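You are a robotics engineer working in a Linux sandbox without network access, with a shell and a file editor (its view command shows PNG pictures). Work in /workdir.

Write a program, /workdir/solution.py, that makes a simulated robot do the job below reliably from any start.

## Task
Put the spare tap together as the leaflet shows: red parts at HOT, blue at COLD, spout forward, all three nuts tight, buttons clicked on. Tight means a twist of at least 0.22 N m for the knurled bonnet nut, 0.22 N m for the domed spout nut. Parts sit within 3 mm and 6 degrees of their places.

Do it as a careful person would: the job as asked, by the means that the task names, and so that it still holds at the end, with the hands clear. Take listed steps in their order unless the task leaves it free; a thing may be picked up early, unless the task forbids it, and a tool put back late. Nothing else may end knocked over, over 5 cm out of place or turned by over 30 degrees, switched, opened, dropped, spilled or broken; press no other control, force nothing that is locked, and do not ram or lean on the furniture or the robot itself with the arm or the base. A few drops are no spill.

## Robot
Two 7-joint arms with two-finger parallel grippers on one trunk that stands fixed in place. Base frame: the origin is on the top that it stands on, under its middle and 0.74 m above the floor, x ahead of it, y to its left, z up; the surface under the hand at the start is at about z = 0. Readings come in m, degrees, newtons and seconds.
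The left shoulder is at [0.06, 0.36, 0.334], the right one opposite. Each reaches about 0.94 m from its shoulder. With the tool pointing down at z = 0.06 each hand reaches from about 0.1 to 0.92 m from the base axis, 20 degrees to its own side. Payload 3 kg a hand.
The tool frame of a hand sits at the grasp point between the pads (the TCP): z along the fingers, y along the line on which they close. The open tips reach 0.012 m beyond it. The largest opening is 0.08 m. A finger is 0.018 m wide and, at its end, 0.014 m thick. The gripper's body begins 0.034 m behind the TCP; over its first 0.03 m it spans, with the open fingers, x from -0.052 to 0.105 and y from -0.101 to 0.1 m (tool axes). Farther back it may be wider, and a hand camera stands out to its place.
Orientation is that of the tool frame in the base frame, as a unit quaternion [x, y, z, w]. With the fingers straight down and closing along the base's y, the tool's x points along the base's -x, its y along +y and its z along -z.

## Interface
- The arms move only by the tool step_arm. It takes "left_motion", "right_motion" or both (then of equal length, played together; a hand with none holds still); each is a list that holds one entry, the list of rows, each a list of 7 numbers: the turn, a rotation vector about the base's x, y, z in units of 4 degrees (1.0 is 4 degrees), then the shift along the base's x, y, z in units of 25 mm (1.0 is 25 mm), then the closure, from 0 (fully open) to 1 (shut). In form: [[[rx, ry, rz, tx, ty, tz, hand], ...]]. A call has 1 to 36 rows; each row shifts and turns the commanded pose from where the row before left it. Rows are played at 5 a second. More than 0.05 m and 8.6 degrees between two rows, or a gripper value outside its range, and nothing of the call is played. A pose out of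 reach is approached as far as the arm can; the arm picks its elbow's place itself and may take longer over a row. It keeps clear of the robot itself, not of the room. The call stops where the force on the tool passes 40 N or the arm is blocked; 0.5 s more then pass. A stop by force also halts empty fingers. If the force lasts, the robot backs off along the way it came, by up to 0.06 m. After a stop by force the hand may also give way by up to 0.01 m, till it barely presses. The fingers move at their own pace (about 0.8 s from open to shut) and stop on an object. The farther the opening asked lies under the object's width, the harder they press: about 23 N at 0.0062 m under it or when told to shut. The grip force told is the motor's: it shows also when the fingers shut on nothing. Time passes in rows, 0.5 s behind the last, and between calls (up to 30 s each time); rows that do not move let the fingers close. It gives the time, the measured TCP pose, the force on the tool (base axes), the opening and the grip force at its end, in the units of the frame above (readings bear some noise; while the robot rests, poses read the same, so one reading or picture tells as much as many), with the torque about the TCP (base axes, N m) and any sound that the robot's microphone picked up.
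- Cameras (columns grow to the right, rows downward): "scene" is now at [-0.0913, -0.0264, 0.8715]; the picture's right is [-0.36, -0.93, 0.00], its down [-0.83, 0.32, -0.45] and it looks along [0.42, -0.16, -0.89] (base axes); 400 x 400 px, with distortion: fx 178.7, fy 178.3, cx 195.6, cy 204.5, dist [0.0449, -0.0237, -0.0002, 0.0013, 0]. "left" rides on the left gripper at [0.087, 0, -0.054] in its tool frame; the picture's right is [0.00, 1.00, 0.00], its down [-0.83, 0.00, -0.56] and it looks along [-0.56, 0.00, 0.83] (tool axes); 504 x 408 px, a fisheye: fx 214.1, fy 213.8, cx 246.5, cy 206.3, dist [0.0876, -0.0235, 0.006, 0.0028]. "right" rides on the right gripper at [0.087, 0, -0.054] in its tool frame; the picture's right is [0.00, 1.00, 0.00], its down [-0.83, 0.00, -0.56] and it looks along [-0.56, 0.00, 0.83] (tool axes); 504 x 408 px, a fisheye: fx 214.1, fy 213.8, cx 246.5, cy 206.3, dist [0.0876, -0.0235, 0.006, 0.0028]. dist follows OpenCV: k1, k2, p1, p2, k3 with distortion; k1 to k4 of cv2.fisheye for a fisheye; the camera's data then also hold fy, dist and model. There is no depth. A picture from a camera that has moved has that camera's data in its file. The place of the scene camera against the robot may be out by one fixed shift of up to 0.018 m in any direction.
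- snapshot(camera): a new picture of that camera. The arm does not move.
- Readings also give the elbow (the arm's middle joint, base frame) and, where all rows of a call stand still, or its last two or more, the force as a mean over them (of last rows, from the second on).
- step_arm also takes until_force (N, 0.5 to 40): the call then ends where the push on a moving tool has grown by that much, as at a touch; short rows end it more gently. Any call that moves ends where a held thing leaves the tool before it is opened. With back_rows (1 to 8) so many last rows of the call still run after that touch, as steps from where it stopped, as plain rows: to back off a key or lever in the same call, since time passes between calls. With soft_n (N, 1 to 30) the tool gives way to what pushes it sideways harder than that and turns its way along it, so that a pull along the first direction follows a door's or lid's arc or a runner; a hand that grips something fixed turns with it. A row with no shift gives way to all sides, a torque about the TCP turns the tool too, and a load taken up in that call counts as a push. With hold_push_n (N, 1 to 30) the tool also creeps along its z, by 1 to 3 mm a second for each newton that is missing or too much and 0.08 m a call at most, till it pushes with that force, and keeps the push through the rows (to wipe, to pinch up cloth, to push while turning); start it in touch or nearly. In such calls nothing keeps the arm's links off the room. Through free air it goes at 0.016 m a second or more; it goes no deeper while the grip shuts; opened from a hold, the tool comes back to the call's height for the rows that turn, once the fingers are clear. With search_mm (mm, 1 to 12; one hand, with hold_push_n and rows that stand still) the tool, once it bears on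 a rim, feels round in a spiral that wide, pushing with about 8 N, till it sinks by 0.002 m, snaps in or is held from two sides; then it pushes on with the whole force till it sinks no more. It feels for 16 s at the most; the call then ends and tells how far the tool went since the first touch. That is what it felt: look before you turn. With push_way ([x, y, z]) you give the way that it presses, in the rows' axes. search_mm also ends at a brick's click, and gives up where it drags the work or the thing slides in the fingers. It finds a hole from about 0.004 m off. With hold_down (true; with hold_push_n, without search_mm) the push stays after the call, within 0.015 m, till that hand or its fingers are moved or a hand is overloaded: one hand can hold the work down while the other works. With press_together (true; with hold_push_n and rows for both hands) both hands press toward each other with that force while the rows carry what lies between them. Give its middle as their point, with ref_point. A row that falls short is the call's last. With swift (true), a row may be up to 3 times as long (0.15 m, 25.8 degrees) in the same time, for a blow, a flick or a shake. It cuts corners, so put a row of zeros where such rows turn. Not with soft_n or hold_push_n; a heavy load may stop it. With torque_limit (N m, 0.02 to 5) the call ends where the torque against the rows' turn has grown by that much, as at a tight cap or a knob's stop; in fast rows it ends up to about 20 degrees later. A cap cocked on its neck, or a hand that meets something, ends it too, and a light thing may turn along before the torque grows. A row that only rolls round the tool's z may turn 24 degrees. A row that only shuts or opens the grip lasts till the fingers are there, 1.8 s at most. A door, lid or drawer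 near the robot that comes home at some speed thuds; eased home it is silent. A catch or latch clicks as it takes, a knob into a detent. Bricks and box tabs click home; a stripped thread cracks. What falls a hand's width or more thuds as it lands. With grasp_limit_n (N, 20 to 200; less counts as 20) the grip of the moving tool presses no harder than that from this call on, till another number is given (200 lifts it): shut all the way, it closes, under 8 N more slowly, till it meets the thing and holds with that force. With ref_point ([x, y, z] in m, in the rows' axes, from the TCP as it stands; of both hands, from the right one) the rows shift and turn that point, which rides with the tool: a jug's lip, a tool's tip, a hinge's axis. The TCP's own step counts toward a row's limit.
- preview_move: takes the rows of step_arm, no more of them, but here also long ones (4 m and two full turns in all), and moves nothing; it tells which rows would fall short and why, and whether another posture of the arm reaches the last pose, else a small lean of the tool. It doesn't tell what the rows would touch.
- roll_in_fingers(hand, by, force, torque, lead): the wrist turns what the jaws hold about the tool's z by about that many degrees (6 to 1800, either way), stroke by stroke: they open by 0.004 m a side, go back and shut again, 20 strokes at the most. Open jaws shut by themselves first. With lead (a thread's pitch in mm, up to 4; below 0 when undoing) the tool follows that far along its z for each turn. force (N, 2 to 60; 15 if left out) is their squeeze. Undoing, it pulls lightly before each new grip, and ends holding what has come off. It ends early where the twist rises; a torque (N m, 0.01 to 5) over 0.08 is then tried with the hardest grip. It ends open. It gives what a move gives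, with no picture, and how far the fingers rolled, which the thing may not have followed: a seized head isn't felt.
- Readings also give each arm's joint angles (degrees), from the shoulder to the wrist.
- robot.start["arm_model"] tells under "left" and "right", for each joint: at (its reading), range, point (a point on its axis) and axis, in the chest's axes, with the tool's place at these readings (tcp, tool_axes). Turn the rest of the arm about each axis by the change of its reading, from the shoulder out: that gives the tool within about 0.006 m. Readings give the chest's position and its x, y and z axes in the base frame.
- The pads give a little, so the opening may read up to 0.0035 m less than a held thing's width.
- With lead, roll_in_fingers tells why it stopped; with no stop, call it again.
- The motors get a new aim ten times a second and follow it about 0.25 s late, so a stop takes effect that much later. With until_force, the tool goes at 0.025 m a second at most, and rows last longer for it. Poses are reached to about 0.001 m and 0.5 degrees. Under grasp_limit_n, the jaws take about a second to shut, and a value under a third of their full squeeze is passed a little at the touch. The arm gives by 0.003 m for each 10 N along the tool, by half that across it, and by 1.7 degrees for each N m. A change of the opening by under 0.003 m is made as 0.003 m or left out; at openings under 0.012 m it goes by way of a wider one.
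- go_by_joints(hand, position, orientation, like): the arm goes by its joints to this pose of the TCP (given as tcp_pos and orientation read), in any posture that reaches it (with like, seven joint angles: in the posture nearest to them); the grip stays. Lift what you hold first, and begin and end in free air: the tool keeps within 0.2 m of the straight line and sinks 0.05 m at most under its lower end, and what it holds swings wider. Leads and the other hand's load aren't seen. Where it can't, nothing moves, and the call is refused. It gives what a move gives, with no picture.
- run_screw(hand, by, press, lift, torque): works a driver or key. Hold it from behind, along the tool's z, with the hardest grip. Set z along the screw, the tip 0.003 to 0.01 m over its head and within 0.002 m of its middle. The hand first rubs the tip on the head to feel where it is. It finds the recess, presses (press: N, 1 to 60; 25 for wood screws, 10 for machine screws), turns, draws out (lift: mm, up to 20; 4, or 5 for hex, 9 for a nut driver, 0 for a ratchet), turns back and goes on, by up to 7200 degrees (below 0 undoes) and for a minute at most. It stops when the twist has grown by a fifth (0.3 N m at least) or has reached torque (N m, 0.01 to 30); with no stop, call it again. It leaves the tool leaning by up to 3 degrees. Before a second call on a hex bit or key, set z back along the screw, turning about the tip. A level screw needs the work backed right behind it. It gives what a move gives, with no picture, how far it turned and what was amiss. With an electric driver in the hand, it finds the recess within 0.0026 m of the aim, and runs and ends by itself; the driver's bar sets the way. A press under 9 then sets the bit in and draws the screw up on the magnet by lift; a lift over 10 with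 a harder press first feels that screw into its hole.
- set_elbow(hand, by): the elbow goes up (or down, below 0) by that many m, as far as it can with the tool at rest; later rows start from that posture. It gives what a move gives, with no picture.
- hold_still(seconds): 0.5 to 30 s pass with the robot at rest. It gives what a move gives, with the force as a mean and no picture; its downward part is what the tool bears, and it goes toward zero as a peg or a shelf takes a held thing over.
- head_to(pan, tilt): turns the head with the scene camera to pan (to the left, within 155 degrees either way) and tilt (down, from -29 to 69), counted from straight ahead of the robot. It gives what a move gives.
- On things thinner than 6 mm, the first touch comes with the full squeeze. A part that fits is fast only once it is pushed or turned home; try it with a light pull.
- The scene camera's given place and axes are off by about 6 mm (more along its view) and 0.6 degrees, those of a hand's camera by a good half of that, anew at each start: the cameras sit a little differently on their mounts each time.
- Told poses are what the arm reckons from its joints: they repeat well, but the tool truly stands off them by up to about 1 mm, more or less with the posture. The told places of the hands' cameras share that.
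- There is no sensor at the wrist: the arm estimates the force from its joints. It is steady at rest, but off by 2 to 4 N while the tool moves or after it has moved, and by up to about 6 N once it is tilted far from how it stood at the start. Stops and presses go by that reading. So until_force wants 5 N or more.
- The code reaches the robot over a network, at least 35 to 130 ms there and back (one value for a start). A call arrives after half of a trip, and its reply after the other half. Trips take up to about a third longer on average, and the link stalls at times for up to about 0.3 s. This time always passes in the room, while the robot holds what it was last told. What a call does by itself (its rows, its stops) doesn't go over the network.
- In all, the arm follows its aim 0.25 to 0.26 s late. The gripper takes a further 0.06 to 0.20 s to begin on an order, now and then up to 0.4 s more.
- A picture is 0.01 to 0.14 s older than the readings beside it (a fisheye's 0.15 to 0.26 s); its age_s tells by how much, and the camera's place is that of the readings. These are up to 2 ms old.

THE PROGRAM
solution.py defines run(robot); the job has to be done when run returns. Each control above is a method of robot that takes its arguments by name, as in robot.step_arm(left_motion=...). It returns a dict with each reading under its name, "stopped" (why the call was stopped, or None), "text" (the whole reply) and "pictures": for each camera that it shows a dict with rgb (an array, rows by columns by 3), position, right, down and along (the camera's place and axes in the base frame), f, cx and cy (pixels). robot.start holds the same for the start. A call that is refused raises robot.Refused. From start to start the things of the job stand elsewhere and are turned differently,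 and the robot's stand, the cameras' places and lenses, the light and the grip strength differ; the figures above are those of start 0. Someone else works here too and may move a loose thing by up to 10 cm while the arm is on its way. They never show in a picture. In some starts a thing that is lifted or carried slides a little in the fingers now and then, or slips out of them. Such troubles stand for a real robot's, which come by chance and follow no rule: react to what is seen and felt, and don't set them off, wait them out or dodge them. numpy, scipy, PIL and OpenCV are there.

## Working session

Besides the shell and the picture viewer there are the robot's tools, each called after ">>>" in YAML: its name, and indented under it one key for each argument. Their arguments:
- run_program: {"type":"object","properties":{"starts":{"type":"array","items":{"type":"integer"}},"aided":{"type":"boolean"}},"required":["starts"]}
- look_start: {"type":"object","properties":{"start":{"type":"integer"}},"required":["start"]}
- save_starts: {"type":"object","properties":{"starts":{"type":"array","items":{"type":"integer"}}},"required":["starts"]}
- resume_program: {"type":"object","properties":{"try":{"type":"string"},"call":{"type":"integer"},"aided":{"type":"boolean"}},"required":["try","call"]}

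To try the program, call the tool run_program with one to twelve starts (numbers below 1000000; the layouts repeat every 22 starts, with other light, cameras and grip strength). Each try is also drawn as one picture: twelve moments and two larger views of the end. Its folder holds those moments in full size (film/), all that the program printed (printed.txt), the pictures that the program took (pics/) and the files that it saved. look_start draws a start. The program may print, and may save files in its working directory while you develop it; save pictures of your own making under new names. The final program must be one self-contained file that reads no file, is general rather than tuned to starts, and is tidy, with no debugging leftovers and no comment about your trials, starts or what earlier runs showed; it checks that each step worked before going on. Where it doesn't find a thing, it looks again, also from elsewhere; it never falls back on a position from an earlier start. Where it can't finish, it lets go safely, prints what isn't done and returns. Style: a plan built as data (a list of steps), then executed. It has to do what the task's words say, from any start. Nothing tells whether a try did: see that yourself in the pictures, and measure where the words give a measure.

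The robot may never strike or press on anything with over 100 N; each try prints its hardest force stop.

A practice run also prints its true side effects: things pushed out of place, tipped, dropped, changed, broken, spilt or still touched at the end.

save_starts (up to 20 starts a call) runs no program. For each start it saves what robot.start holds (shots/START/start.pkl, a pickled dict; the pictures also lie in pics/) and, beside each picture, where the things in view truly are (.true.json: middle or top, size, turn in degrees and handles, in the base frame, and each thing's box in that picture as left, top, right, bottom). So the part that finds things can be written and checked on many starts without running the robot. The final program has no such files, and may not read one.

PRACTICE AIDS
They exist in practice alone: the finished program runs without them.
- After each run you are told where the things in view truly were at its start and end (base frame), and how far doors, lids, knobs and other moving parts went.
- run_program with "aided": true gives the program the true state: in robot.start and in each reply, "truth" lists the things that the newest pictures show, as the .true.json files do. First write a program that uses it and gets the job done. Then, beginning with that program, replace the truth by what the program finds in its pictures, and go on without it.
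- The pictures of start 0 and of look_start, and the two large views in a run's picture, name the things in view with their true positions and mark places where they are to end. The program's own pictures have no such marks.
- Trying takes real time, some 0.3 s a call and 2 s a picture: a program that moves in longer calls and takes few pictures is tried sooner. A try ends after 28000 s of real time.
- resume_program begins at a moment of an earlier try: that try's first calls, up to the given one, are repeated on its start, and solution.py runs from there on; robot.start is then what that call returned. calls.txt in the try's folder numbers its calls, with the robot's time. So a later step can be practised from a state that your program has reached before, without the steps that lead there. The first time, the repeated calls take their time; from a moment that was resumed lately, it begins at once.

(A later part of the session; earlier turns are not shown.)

```bash
cd /workdir; wc -l src/*.py; ls dev; ls | head -50
```

```text
   98 src/a_head.py
  259 src/b_view.py
  200 src/b_wfit.py
   60 src/c_tap.py
   66 src/c_tz_room.py
  132 src/d_parts.py
  107 src/e_spout.py
  170 src/g_arm.py
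  135 src/h_bench.py
  137 src/i_scout.py
  303 src/j_handle.py
  207 src/k_fit.py
   24 src/l_plan.py
 1898 total
arm0.py
base.py
bench0.pkl
bench1.pkl
bench10.pkl
bench11.pkl
bench13.pkl
bench17.pkl
bench3.pkl
bench4.pkl
bench7.pkl
bench8.pkl
build.sh
cal1.pkl
cal10.pkl
cal11.pkl
cal13.pkl
cal17.pkl
cal3.pkl
cal4.pkl
cal7.pkl
cal8.pkl
cam.py
collect.py
data.py
ds.py
ed.py
fake.py
fk.py
layouts.py
lib.py
lib_old.py
log.py
r1.py
r2.py
r3.py
res.sh
show.py
spouts.pkl
t1.py
t10.py
t11.py
t12.py
t13.py
t14.py
t2.py
t20.py
t21.py
t22.py
t23.py
t24.py
t25.py
t26.py
t27.py
t28.py
t29.py
t3.py
t30.py
t31.py
t32.py
t33.py
t34.py
t35.py
t36.py
t4.py
t5.py
t6.py
t7.py
t8.py
t9.py
v.sh
x0.py
x1.py
dev
pics
runs
shots
solution.py
src
start0
```

```bash
cd /workdir; cat src/a_head.py src/b_view.py src/b_wfit.py
```

```text
"""Assemble the spare tap as its leaflet shows.

The hand cameras survey the table, find the tap and calibrate themselves on
its three brass ports. The leaflet is held as a list of steps; each step finds
its part, picks it, fits it and checks the result before the next one begins.

Lengths are in metres and angles in degrees, in the robot's base frame, unless
a table says millimetres.
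"""
import copy
import functools
import itertools
from dataclasses import dataclass, field

import cv2
import numpy as np
from scipy import ndimage, stats
from scipy.spatial.transform import Rotation

MM = 0.001
UP = np.array([0.0, 0.0, 1.0])


class Trouble(Exception):
    """Something did not go as it should; the step may be tried again."""


# ---------------------------------------------------------------- geometry

def vec(*values):
    return np.array(values, float)


def unit(v):
    return v / (np.linalg.norm(v, axis=-1, keepdims=True) + 1e-12)


def cross(a, b):
    return a[..., [1, 2, 0]] * b[..., [2, 0, 1]] - a[..., [2, 0, 1]] * b[..., [1, 2, 0]]


def length(v):
    return float(np.linalg.norm(v))


def turn(axis, degrees):
    """Rotation matrix about 'x', 'y', 'z' or a vector."""
    axis = np.eye(3)["xyz".index(axis)] if isinstance(axis, str) else unit(axis)
    return Rotation.from_rotvec(axis * degrees, degrees=True).as_matrix()


def wrap(degrees):
    return (degrees + 180.0) % 360.0 - 180.0


def bearing(v):
    return float(np.degrees(np.arctan2(v[1], v[0])))


def angle_between(a, b):
    return float(np.degrees(np.arccos(np.clip(unit(a) @ unit(b), -1, 1))))


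def angle_apart(one, other):
    """Between two orientations."""
    return float(np.degrees(Rotation.from_matrix(one @ other.T).magnitude()))


@dataclass
class Pose:
    """A place and an orientation; a @ b puts b, given in a's frame, into a's parent frame."""
    p: np.ndarray
    R: np.ndarray = field(default_factory=lambda: np.eye(3))

    def __matmul__(self, other):
        if isinstance(other, Pose):
            return Pose(self.p + self.R @ other.p, self.R @ other.R)
        return self.p + np.asarray(other) @ self.R.T

    def __add__(self, shift):
        return Pose(self.p + shift, self.R)

    def inverse(self):
        return Pose(-self.R.T @ self.p, self.R.T)

    def local(self, points):
        return (np.asarray(points) - self.p) @ self.R

    def nudged(self, change):
        """Shifted by change[:3] and turned about its own origin by change[3:] (radians)."""
        return Pose(self.p + change[:3], Rotation.from_rotvec(change[3:]).as_matrix() @ self.R)


def pointing_down(yaw=0.0, pitch=0.0, roll=0.0):
    """Tool orientation; the camera looks along yaw, and pitch raises it over the fingers."""
    return turn("z", yaw) @ turn("x", roll) @ turn("y", pitch) @ np.diag([-1.0, 1.0, -1.0])


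# ---------------------------------------------------------------- pictures

CAMERA_MOUNT = Pose(vec(0.087, 0, -0.0534), np.array([[0, -0.8268, -0.5625], [1, 0, 0], [0, -0.5625, 0.8268]]))
FIELD_OF_VIEW = 1.10    # radians from the optical axis


def hand_boxes(opening):
    """The hand as boxes in the tool frame: (low corner, high corner)."""
    gap = opening / 2 / MM
    boxes = [((-23, -103, -70), (23, 103, -34)), ((-32, -103, -108), (32, 103, -60)),
             ((-54, -18, -80), (-28, 18, -42)), ((72, -15, -83), (108, 15, -46)),
             ((28, -6, -100), (75, 6, -66)), ((-47, -47, -215), (47, 47, -108)),
             ((-25, -92, -152), (25, 92, -108))]
    for near, far, low, high, half in ((0, 15, -8, 12, 9.5), (4, 21, -18, -6, 10), (10, 27, -34, -16, 11)):
        boxes.append(((-half, gap + near, low), (half, gap + far, high)))
        boxes.append(((-half, -gap - far, low), (half, -gap - near, high)))
    return np.array(boxes, float) * MM


def box_points(low, high, spacing):
    axes = [np.linspace(a, b, int(np.ceil((b - a) / spacing)) + 1) for a, b in zip(low, high)]
    grid = np.stack(np.meshgrid(*axes, indexing="ij"), -1)
    skin = np.ones(grid.shape[:3], bool)
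    skin[1:-1, 1:-1, 1:-1] = False
    return grid[skin]


def disc(radius):
    return cv2.getStructuringElement(cv2.MORPH_ELLIPSE, (2 * radius + 1,) * 2)


def look_up(image, pixels):
    """Bilinear samples of an image at pixel positions of any shape."""
    flat = np.asarray(pixels, np.float32).reshape(-1, 2)
    count = len(flat)
    flat = np.pad(flat, ((0, -count % 256 + 256), (0, 0))).reshape(-1, 256, 2)
    out = cv2.remap(image, flat, None, cv2.INTER_LINEAR)
    return out.reshape((-1,) + image.shape[2:])[:count].reshape(np.shape(pixels)[:-1] + image.shape[2:])


def edge_grain(rgb, scale):
    """Edges of either polarity as cosine and sine of twice their normal's angle from the rows' direction."""
    tone = np.log(rgb + 20)
    dx, dy = (cv2.Sobel(tone, cv2.CV_32F, *order, scale=0.125 * scale) for order in ((0, 1), (1, 0)))
    strength = (dx * dx + dy * dy).sum(-1) + 0.04 ** 2
    return (dx * dx - dy * dy).sum(-1) / strength, 2 * (dx * dy).sum(-1) / strength


class View:
    """A hand camera's picture with its fisheye lens and its place."""

    def __init__(self, picture, tool_place, opening, correction, gain):
        axes = np.array([picture[k] for k in ("right", "down", "along")], float).T
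        self.tool = Pose(tool_place, axes @ CAMERA_MOUNT.R.T)
        self.told = self.tool @ CAMERA_MOUNT
        self.focus = vec(picture["f"], picture["fy"])
        self.middle = vec(picture["cx"], picture["cy"])
        self.lens = np.append(np.array(picture["dist"], float)[::-1], 1.0)
        self.raw = cv2.GaussianBlur(np.asarray(picture["rgb"], np.float32), (0, 0), 0.6)
        self.balance(gain)
        self.correct(correction)
        self._find_free_pixels(opening)
        self.in_sight = np.ones(TABLE.shape, bool)      # the cells that nothing is known to hide

    def balance(self, gain):
        self.rgb = self.raw * np.asarray(gain, np.float32)

    def correct(self, correction):
        """Apply the camera's offset from its told place, given in its own frame."""
        self.pose = self.told @ Pose(np.zeros(3)).nudged(correction)

    def from_the_tool(self):
        """The same view with the tool's frame for its base, as it sees what the hand holds."""
        view = copy.copy(self)
        view.pose = self.tool.inverse() @ self.pose
        return view

    def _pixels(self, q):
        radial = np.hypot(q[..., 0], q[..., 1]) + 1e-12
        theta = np.minimum(np.arctan2(radial, q[..., 2]), 1.5)
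        scale = theta * np.polyval(self.lens, theta * theta) / radial
        return self.middle + self.focus * q[..., :2] * scale[..., None]

    def project(self, points):
        return self._pixels(self.pose.local(points))

    def _find_free_pixels(self, opening):
        """Free is 1 where the picture shows the room, 0 on the hand and outside the lens."""
        free = np.zeros(self.rgb.shape[:2], np.uint8)
        radius = self.focus[0] * FIELD_OF_VIEW * np.polyval(self.lens, FIELD_OF_VIEW ** 2)
        cv2.circle(free, tuple(int(v) for v in self.middle), int(radius), 1, -1)
        free[:2] = free[-2:] = free[:, :2] = free[:, -2:] = 0
        self.free = free.astype(np.float32)
        boxes = hand_boxes(opening)
        self.blank(self.tool @ np.concatenate([box_points(*box, 3 * MM) for box in (*boxes[:2], *boxes[-6:])]))

    def blank(self, points):
        """Ignore what lies behind these points."""
        cover = np.zeros(self.free.shape, np.uint8)
        u, v = np.rint(self.project(points)).astype(int).T
        inside = (u >= 0) & (u < cover.shape[1]) & (v >= 0) & (v < cover.shape[0])
        cover[v[inside], u[inside]] = 1
        self.free[cv2.erode(cv2.dilate(cover, disc(8)), disc(5)) > 0] = 0

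    def colours(self, points):
        """The colours at these points, and whether the picture shows them."""
        pixels = self.project(points)
        return look_up(self.rgb, pixels), look_up(self.free, pixels) > 0.99

    def shows(self, points):
        """Whether the picture shows what stands on the table at these points."""
        return self.colours(points)[1] & self.in_sight[TABLE.cells(points)]


def nearest_views(views, point, count):
    """The views that show this point, the closest first."""
    showing = [view for view in views if view.shows(np.array([point]))[0]]
    return sorted(showing, key=lambda view: length(view.pose.p - point))[:count]


class Grid:
    """Cells over a rectangle of the table; rows run along x, columns along y."""

    def __init__(self, low, high, cell):
        self.low, self.cell = np.array(low[:2], float), cell
        self.xy = np.stack(np.meshgrid(np.arange(low[0], high[0], cell), np.arange(low[1], high[1], cell),
                                       indexing="ij"), -1)
        self.shape = self.xy.shape[:2]

    @classmethod
    def around(cls, centre, reach, cell):
        return cls(np.array(centre[:2]) - reach, np.array(centre[:2]) + reach, cell)

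    def at_height(self, z):
        return np.dstack([self.xy, np.full(self.shape, z)])

    def cells(self, points):
        """Indices of the cells under these points; the nearest cell for a point outside."""
        index = np.rint((points[..., :2] - self.low) / self.cell).astype(int)
        return index[..., 0].clip(0, self.shape[0] - 1), index[..., 1].clip(0, self.shape[1] - 1)

    def read(self, image, points):
        return look_up(np.asarray(image, np.float32), ((points[..., :2] - self.low) / self.cell)[..., ::-1])

    def peaks(self, score, apart, least):
        """Local maxima as (score, xy), the best first."""
        top = (score == ndimage.maximum_filter(score, int(apart / self.cell) * 2 + 1)) & (score > least)
        return sorted(((float(score[i, j]), self.xy[i, j]) for i, j in np.argwhere(top)), key=lambda t: -t[0])


TABLE = Grid((-0.04, -0.78), (0.76, 0.38), 2 * MM)


def ramp(value, zero, one):
    return np.clip((value - zero) / (one - zero), 0, 1)


def brass(rgb):
    r, g, b = np.moveaxis(rgb, -1, 0) + 10
    return ramp(g / b, 1.25, 2.1) * ramp(g / r, 0.55, 0.68) * ramp(g / r, 1.1, 0.95)


def red(rgb):
    r, g, b = np.moveaxis(rgb, -1, 0) + 6
    return ramp(r / np.maximum(g, b), 1.3, 2.1) * ramp(b / g, 0.55, 0.75)


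def blue(rgb):
    r, g, b = np.moveaxis(rgb, -1, 0) + 6
    return ramp(b / r, 1.35, 2.0) * ramp(b / g, 1.15, 1.5)


def yellowness(rgb):
    return (rgb[..., 0] + rgb[..., 1]) / 2 - rgb[..., 2]


def goldenness(rgb):
    return np.log((np.minimum(rgb[..., 0], rgb[..., 1]) + 10) / (rgb[..., 2] + 10))


def whiteness(rgb):
    return np.log(np.minimum(np.minimum(rgb[..., 0], rgb[..., 1]), rgb[..., 2]) + 20)


def darkness(rgb):
    """Black is darker than any dim colour."""
    r, g, b = np.moveaxis(rgb, -1, 0) + 10
    most = np.maximum(np.maximum(r, g), b)
    return np.minimum(np.minimum(r, g), b) / most - np.log(most)


@functools.lru_cache(maxsize=None)
def band(inner, outer, cell):
    """A kernel that takes the mean between two radii, and the bearing of each of its cells."""
    steps = np.arange(-int(outer / cell) - 1, int(outer / cell) + 2) * cell
    x, y = np.meshgrid(steps, steps, indexing="ij")
    kernel = ramp(np.hypot(x, y), inner - cell / 2, inner + cell / 2) * ramp(np.hypot(x, y), outer + cell / 2, outer - cell / 2)
    return (kernel / kernel.sum()).astype(np.float32), np.arctan2(y, x).astype(np.float32)


class Layer:
    """One view laid flat on level points, with evidence for circles and colours in it."""

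    def __init__(self, view, points, cell):
        self.cell = cell
        self.rgb, self.shown = view.colours(points)

    def edge(self):
        return edge_grain(self.rgb, MM / self.cell)

    def mean(self, image, inner, outer):
        return cv2.filter2D(np.asarray(image, np.float32), -1, band(inner, outer, self.cell)[0])

    def circle(self, radius):
        """How much of a circle of this radius about each cell is drawn by edges."""
        kernel, angle = band(radius - 0.7 * MM, radius + 0.7 * MM, self.cell)
        return sum(cv2.filter2D(part, -1, kernel * wave(2 * angle)) for part, wave in zip(self.edge, (np.cos, np.sin)))


def fuse(views, grid, z, measure, count=1, margin=0.0, doubt=0.2):
    """The mean of the maps that measure makes of each view's layer at this height; near and steep views count most."""
    def worth(view, points):
        sight = view.pose.p - points
        return np.maximum(sight[..., 2], 0) ** 3 / np.square(sight).sum(-1) ** 2.5
    points = grid.at_height(z).astype(np.float32)
    total, weights = np.zeros((count,) + grid.shape, np.float32), np.full(grid.shape, doubt, np.float32)
    for view in views:
        useful = np.argwhere(view.colours(points[::8, ::8])[1] & (worth(view, points[::8, ::8]) > 0.7)) * 8
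        if len(useful):
            window = tuple(slice(max(low - 12, 0), high + 12) for low, high in zip(useful.min(0), useful.max(0)))
            layer = Layer(view, points[window], grid.cell)
            weight = worth(view, points[window]) * cv2.erode(layer.shown.astype(np.uint8), disc(int(margin / grid.cell)))
            weight *= view.in_sight[TABLE.cells(points[window])]
            total[:, window[0], window[1]] += weight * measure(layer)
            weights[window] += weight
    return total / weights


class Turned:
    """A grid's maps turned so that their rows run along a heading, where strips are quickly summed."""

    def __init__(self, grid, heading):
        self.grid, self.side = grid, int(np.hypot(*grid.shape))
        R = turn("z", -heading)[:2, :2]
        self.matrix = np.column_stack([R, vec(*grid.shape[::-1]) / 2 - R @ vec(self.side, self.side) / 2])

    def of(self, image):
        return cv2.warpAffine(image, self.matrix, (self.side,) * 2, flags=cv2.INTER_LINEAR | cv2.WARP_INVERSE_MAP)

    def back(self, image):
        return cv2.warpAffine(image, self.matrix, self.grid.shape[::-1])

    def strip(self, image, half, offset=(0, 0)):
        """The mean over a rectangle of these half sides (along, across), so far from each cell."""
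        size = [2 * int(side / self.grid.cell) + 1 for side in half[::-1]]
        return np.roll(cv2.blur(image, size), [-round(shift / self.grid.cell) for shift in offset], (0, 1))


# ---------------------------------------------------------------- shapes and their outlines

def spokes(axis, radius, spacing):
    """Unit vectors round an axis, about one spacing apart at this radius."""
    u = unit(cross(axis, vec(0.3, 0.5, 0.8)))
    angles = np.linspace(0, 2 * np.pi, max(8, int(2 * np.pi * radius / spacing)), endpoint=False)
    return np.outer(np.cos(angles), u) + np.outer(np.sin(angles), cross(axis, u))


def midpoints(span, spacing):
    count = max(1, round(span / spacing))
    return (np.arange(count) + 0.5) / count


class Shape:
    """A rigid thing made of round pieces, each (one end, other end, radius), with rims of holes."""

    def __init__(self, pieces, holes=()):
        self.pieces = [(vec(*a) * MM, vec(*b) * MM, r * MM) for a, b, r in pieces]
        self.holes = [(vec(*centre) * MM, r * MM) for centre, r in holes]
        self.skin, self.normals, self.owner = self._surface(2.5 * MM)

    @classmethod
    def turned(cls, steps, holes=()):
        """A part turned about z: steps are (low, high, radius) and holes (height, radius), in mm."""
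        return cls([((0, 0, low), (0, 0, high), r) for low, high, r in steps], [((0, 0, z), r) for z, r in holes])

    def _surface(self, spacing):
        """Points on the outer surface, with their normals and the piece that each lies on."""
        points, normals, owner = [], [], []
        for index, (a, b, radius) in enumerate(self.pieces):
            axis = unit(b - a)
            bands = [(a + t * (b - a), radius, None) for t in midpoints(length(b - a), spacing)]
            for end, outward in ((a, -axis), (b, axis)):
                bore = max([r for centre, r in self.holes if length(centre - end) < MM], default=0.0)
                bands += [(end, bore + t * (radius - bore), outward) for t in midpoints(radius - bore, spacing)]
            for centre, r, outward in bands:
                radial = spokes(axis, r, spacing)
                points.append(centre + r * radial)
                normals.append(radial if outward is None else np.tile(outward, (len(radial), 1)))
                owner.append(np.full(len(radial), index))
        points, normals, owner = map(np.concatenate, (points, normals, owner))
        outer = self.distance(points + 0.5 * MM * normals) > 0
        return points[outer], normals[outer], owner[outer]

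    def distance(self, points):
        """Of points from the shape, with its holes filled; below 0 inside."""
        nearest = np.inf
        for a, b, radius in self.pieces:
            axis = unit(b - a)
            along = (points - a) @ axis
            across = np.linalg.norm(points - a - along[..., None] * axis, axis=-1)
            nearest = np.minimum(nearest, np.maximum(across - radius, np.maximum(-along, along - length(b - a))))
        return nearest

    def hides(self, eye, points, grow=-0.3 * MM, beyond=1.0):
        """Whether the line of sight from the eye to each point passes through the shape."""
        hidden = np.zeros(len(points), bool)
        sight = points - eye
        for a, b, radius in self.pieces:
            axis = unit(b - a)
            along, start = sight @ axis + 1e-12, (eye - a) @ axis
            across, offset = sight - np.outer(along, axis), eye - a - start * axis
            square = (across * across).sum(1) + 1e-12
            middle = -(across @ offset) / square
            spread = middle ** 2 - (offset @ offset - (radius + grow) ** 2) / square
            half = np.sqrt(np.maximum(spread, 0))
            ends = np.sort([(-grow - start) / along, (length(b - a) + grow - start) / along], axis=0)
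            hidden |= (spread > 0) & (np.maximum(middle - half, ends[0]) < np.minimum(np.minimum(middle + half, ends[1]), beyond))
        return hidden

    def outline(self, eye, spacing=1.5 * MM, creases=True):
        """Visible edge points as seen from the eye (own frame), with their outward normals."""
        points, normals, is_hole = [], [], []

        def rim(centre, axis, radius, outward, hole):
            radial = spokes(axis, radius, spacing)
            normal = unit(cross(cross(axis, radial), centre + radius * radial - eye))
            points.append(centre + radius * radial)
            normals.append(normal * np.sign((normal * (-radial if hole else radial + outward)).sum(1, keepdims=True)))
            is_hole.append(np.full(len(radial), hole))

        for a, b, radius in self.pieces:
            axis = unit(b - a)
            rim(a, axis, radius, -axis, False)
            rim(b, axis, radius, axis, False)
            toward = eye - a - (eye - a) @ axis * axis
            if length(toward) > 1.2 * radius:
                cosine = radius / length(toward)
                steps = np.linspace(0, 1, int(length(b - a) / spacing) + 2)[1:-1, None]
                for side in (1, -1):
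                    normal = cosine * unit(toward) + side * np.sqrt(1 - cosine ** 2) * cross(axis, unit(toward))
                    points.append(a + steps * (b - a) + radius * normal)
                    normals.append(np.tile(normal, (len(steps), 1)))
                    is_hole.append(np.zeros(len(steps), bool))
        for centre, radius in self.holes:
            rim(centre, UP, radius, 0, True)
        points, normals, is_hole = map(np.concatenate, (points, normals, is_hole))
        through = is_hole & (len(self.holes) == 2)
        for centre, radius in self.holes:
            crossing = eye + (points - eye) * ((centre[2] - eye[2]) / (points[:, 2:] - eye[2] + 1e-12))
            through &= np.linalg.norm(crossing[:, :2], axis=1) < radius + 0.01 * MM
        keep = through | ~self.hides(eye, points)
        if not creases:
            keep &= is_hole | ~self.hides(eye, points + 0.6 * MM * normals, 0, 9.0)
        return points[keep], normals[keep]


@dataclass
class Edges:
    """Outline points of a shape and where one view shows edges for them."""
    view: View
    points: np.ndarray
    normals: np.ndarray
    found: np.ndarray
    weights: np.ndarray

    def misses(self, pose):
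        """Distances in pixels between the outline at this pose and the edges."""
        return ((self.view.project(pose @ self.points) - self.found) * self.normals).sum(1)


def drawn_outline(view, shape, pose, spacing, creases):
    """A shape's visible outline: its points, their pixels and their outward normals in the picture."""
    eye = pose.local(view.pose.p)
    points, outward = shape.outline(eye, spacing, creases)
    pixels = view.project(pose @ points)
    along = cross(outward, unit(points - eye))
    normals = unit(view.project(pose @ (points + 0.2 * MM * along)) - pixels)[:, ::-1] * (1, -1)
    normals *= np.sign(((view.project(pose @ (points + 0.2 * MM * outward)) - pixels) * normals).sum(1))[:, None]
    return points, pixels, normals


def find_edges(view, shape, pose, reach, creases=True, spacing=1.5 * MM, tone=None):
    """The strongest edge within reach (pixels) across each visible outline point."""
    points, pixels, normals = drawn_outline(view, shape, pose, spacing, creases)
    tangents = normals[:, ::-1] * (1, -1)
    offsets = np.arange(-reach - 1, reach + 1.01, 0.5)
    line = pixels[:, None] + offsets[:, None] * normals[:, None]
    shown = look_up(view.free, line).min(1) > 0.99
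    profile = sum(look_up(view.rgb, line + side * tangents[:, None]) for side in (-1, 0, 1)) / 3
    if tone is None:
        slope = np.linalg.norm(profile[:, 2:] - profile[:, :-2], axis=-1)
    else:
        slope = np.maximum(tone(profile[:, :-2]) - tone(profile[:, 2:]), 0)
    offsets = offsets[1:-1]
    peak = (slope * np.exp(-0.5 * (offsets / reach) ** 2))[:, 1:-1].argmax(1) + 1
    before, top, after = (slope[np.arange(len(peak)), peak + k] for k in (-1, 0, 1))
    shift = offsets[peak] + 0.5 * np.clip(0.5 * (after - before) / np.maximum(2 * top - before - after, 1e-3), -1, 1)
    weights = top / (top + 12) * (top >= np.maximum(before, after))
    return Edges(view, *(a[shown] for a in (points, normals, pixels + shift[:, None] * normals, weights)))


def silhouette(views, shape, pose, tone, contrast, shifts=((0, 0, 0),)):
    """The share of a shape's silhouette along which the tone falls off, for each shift of the pose."""
    total, count = 0.0, 8.0
    for view in views:
        points, _, normals = drawn_outline(view, shape, pose, 2 * MM, False)
        pixels = view.project(pose @ points + np.asarray(shifts)[:, None])
        inside, outside = (tone(look_up(view.rgb, pixels + side * normals)) for side in (-1.5, 1.5))
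        shown = look_up(view.free, pixels + 1.5 * normals) > 0.99
        total = total + (shown * np.clip((inside - outside) / contrast, -0.3, 1)).sum(1)
        count = count + shown.sum(1)
    return total / count


def robust_fit(misses, weights, spread, tolerance):
    """Parameters, each expected within its spread of zero, that make the misses small."""
    spread = np.asarray(spread, float)
    x = np.zeros(len(spread))
    base = misses(x)
    slopes = np.stack([(misses(spread * unit_step * 0.01) - base) / 0.01 for unit_step in np.eye(len(spread))], 1)
    for _ in range(8):
        trust = weights / (1 + ((base + slopes @ x) / tolerance) ** 2) / tolerance ** 2
        x = -np.linalg.solve(slopes.T @ (slopes * trust[:, None]) + np.eye(len(x)), slopes.T @ (trust * base))
    return x * spread


def fit_pose(views, shape, pose, spread, reaches=(4, 2.5, 1.5, 1.5), about=None, **options):
    """Draw the shape's outline onto the edges of the views; gives the pose and the share that fits.

    The spread is along and about the axes of the frame named by about, else the base's at the shape's origin.
    """
    def changed(change):
        frame = about or Pose(pose.p)
        return frame @ Pose(np.zeros(3)).nudged(change) @ frame.inverse() @ pose
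    for reach in reaches:
        edges = [find_edges(view, shape, pose, reach, **options) for view in views]
        weights = np.concatenate([e.weights for e in edges])
        if len(weights) < 12:
            return pose, 0.0

        def misses(change):
            return np.concatenate([e.misses(changed(change)) for e in edges])
        change = robust_fit(misses, weights, spread, reach / 3)
        share = float(np.mean(weights * (np.abs(misses(change)) < 0.8)))
        pose = changed(change)
    return pose, share
```

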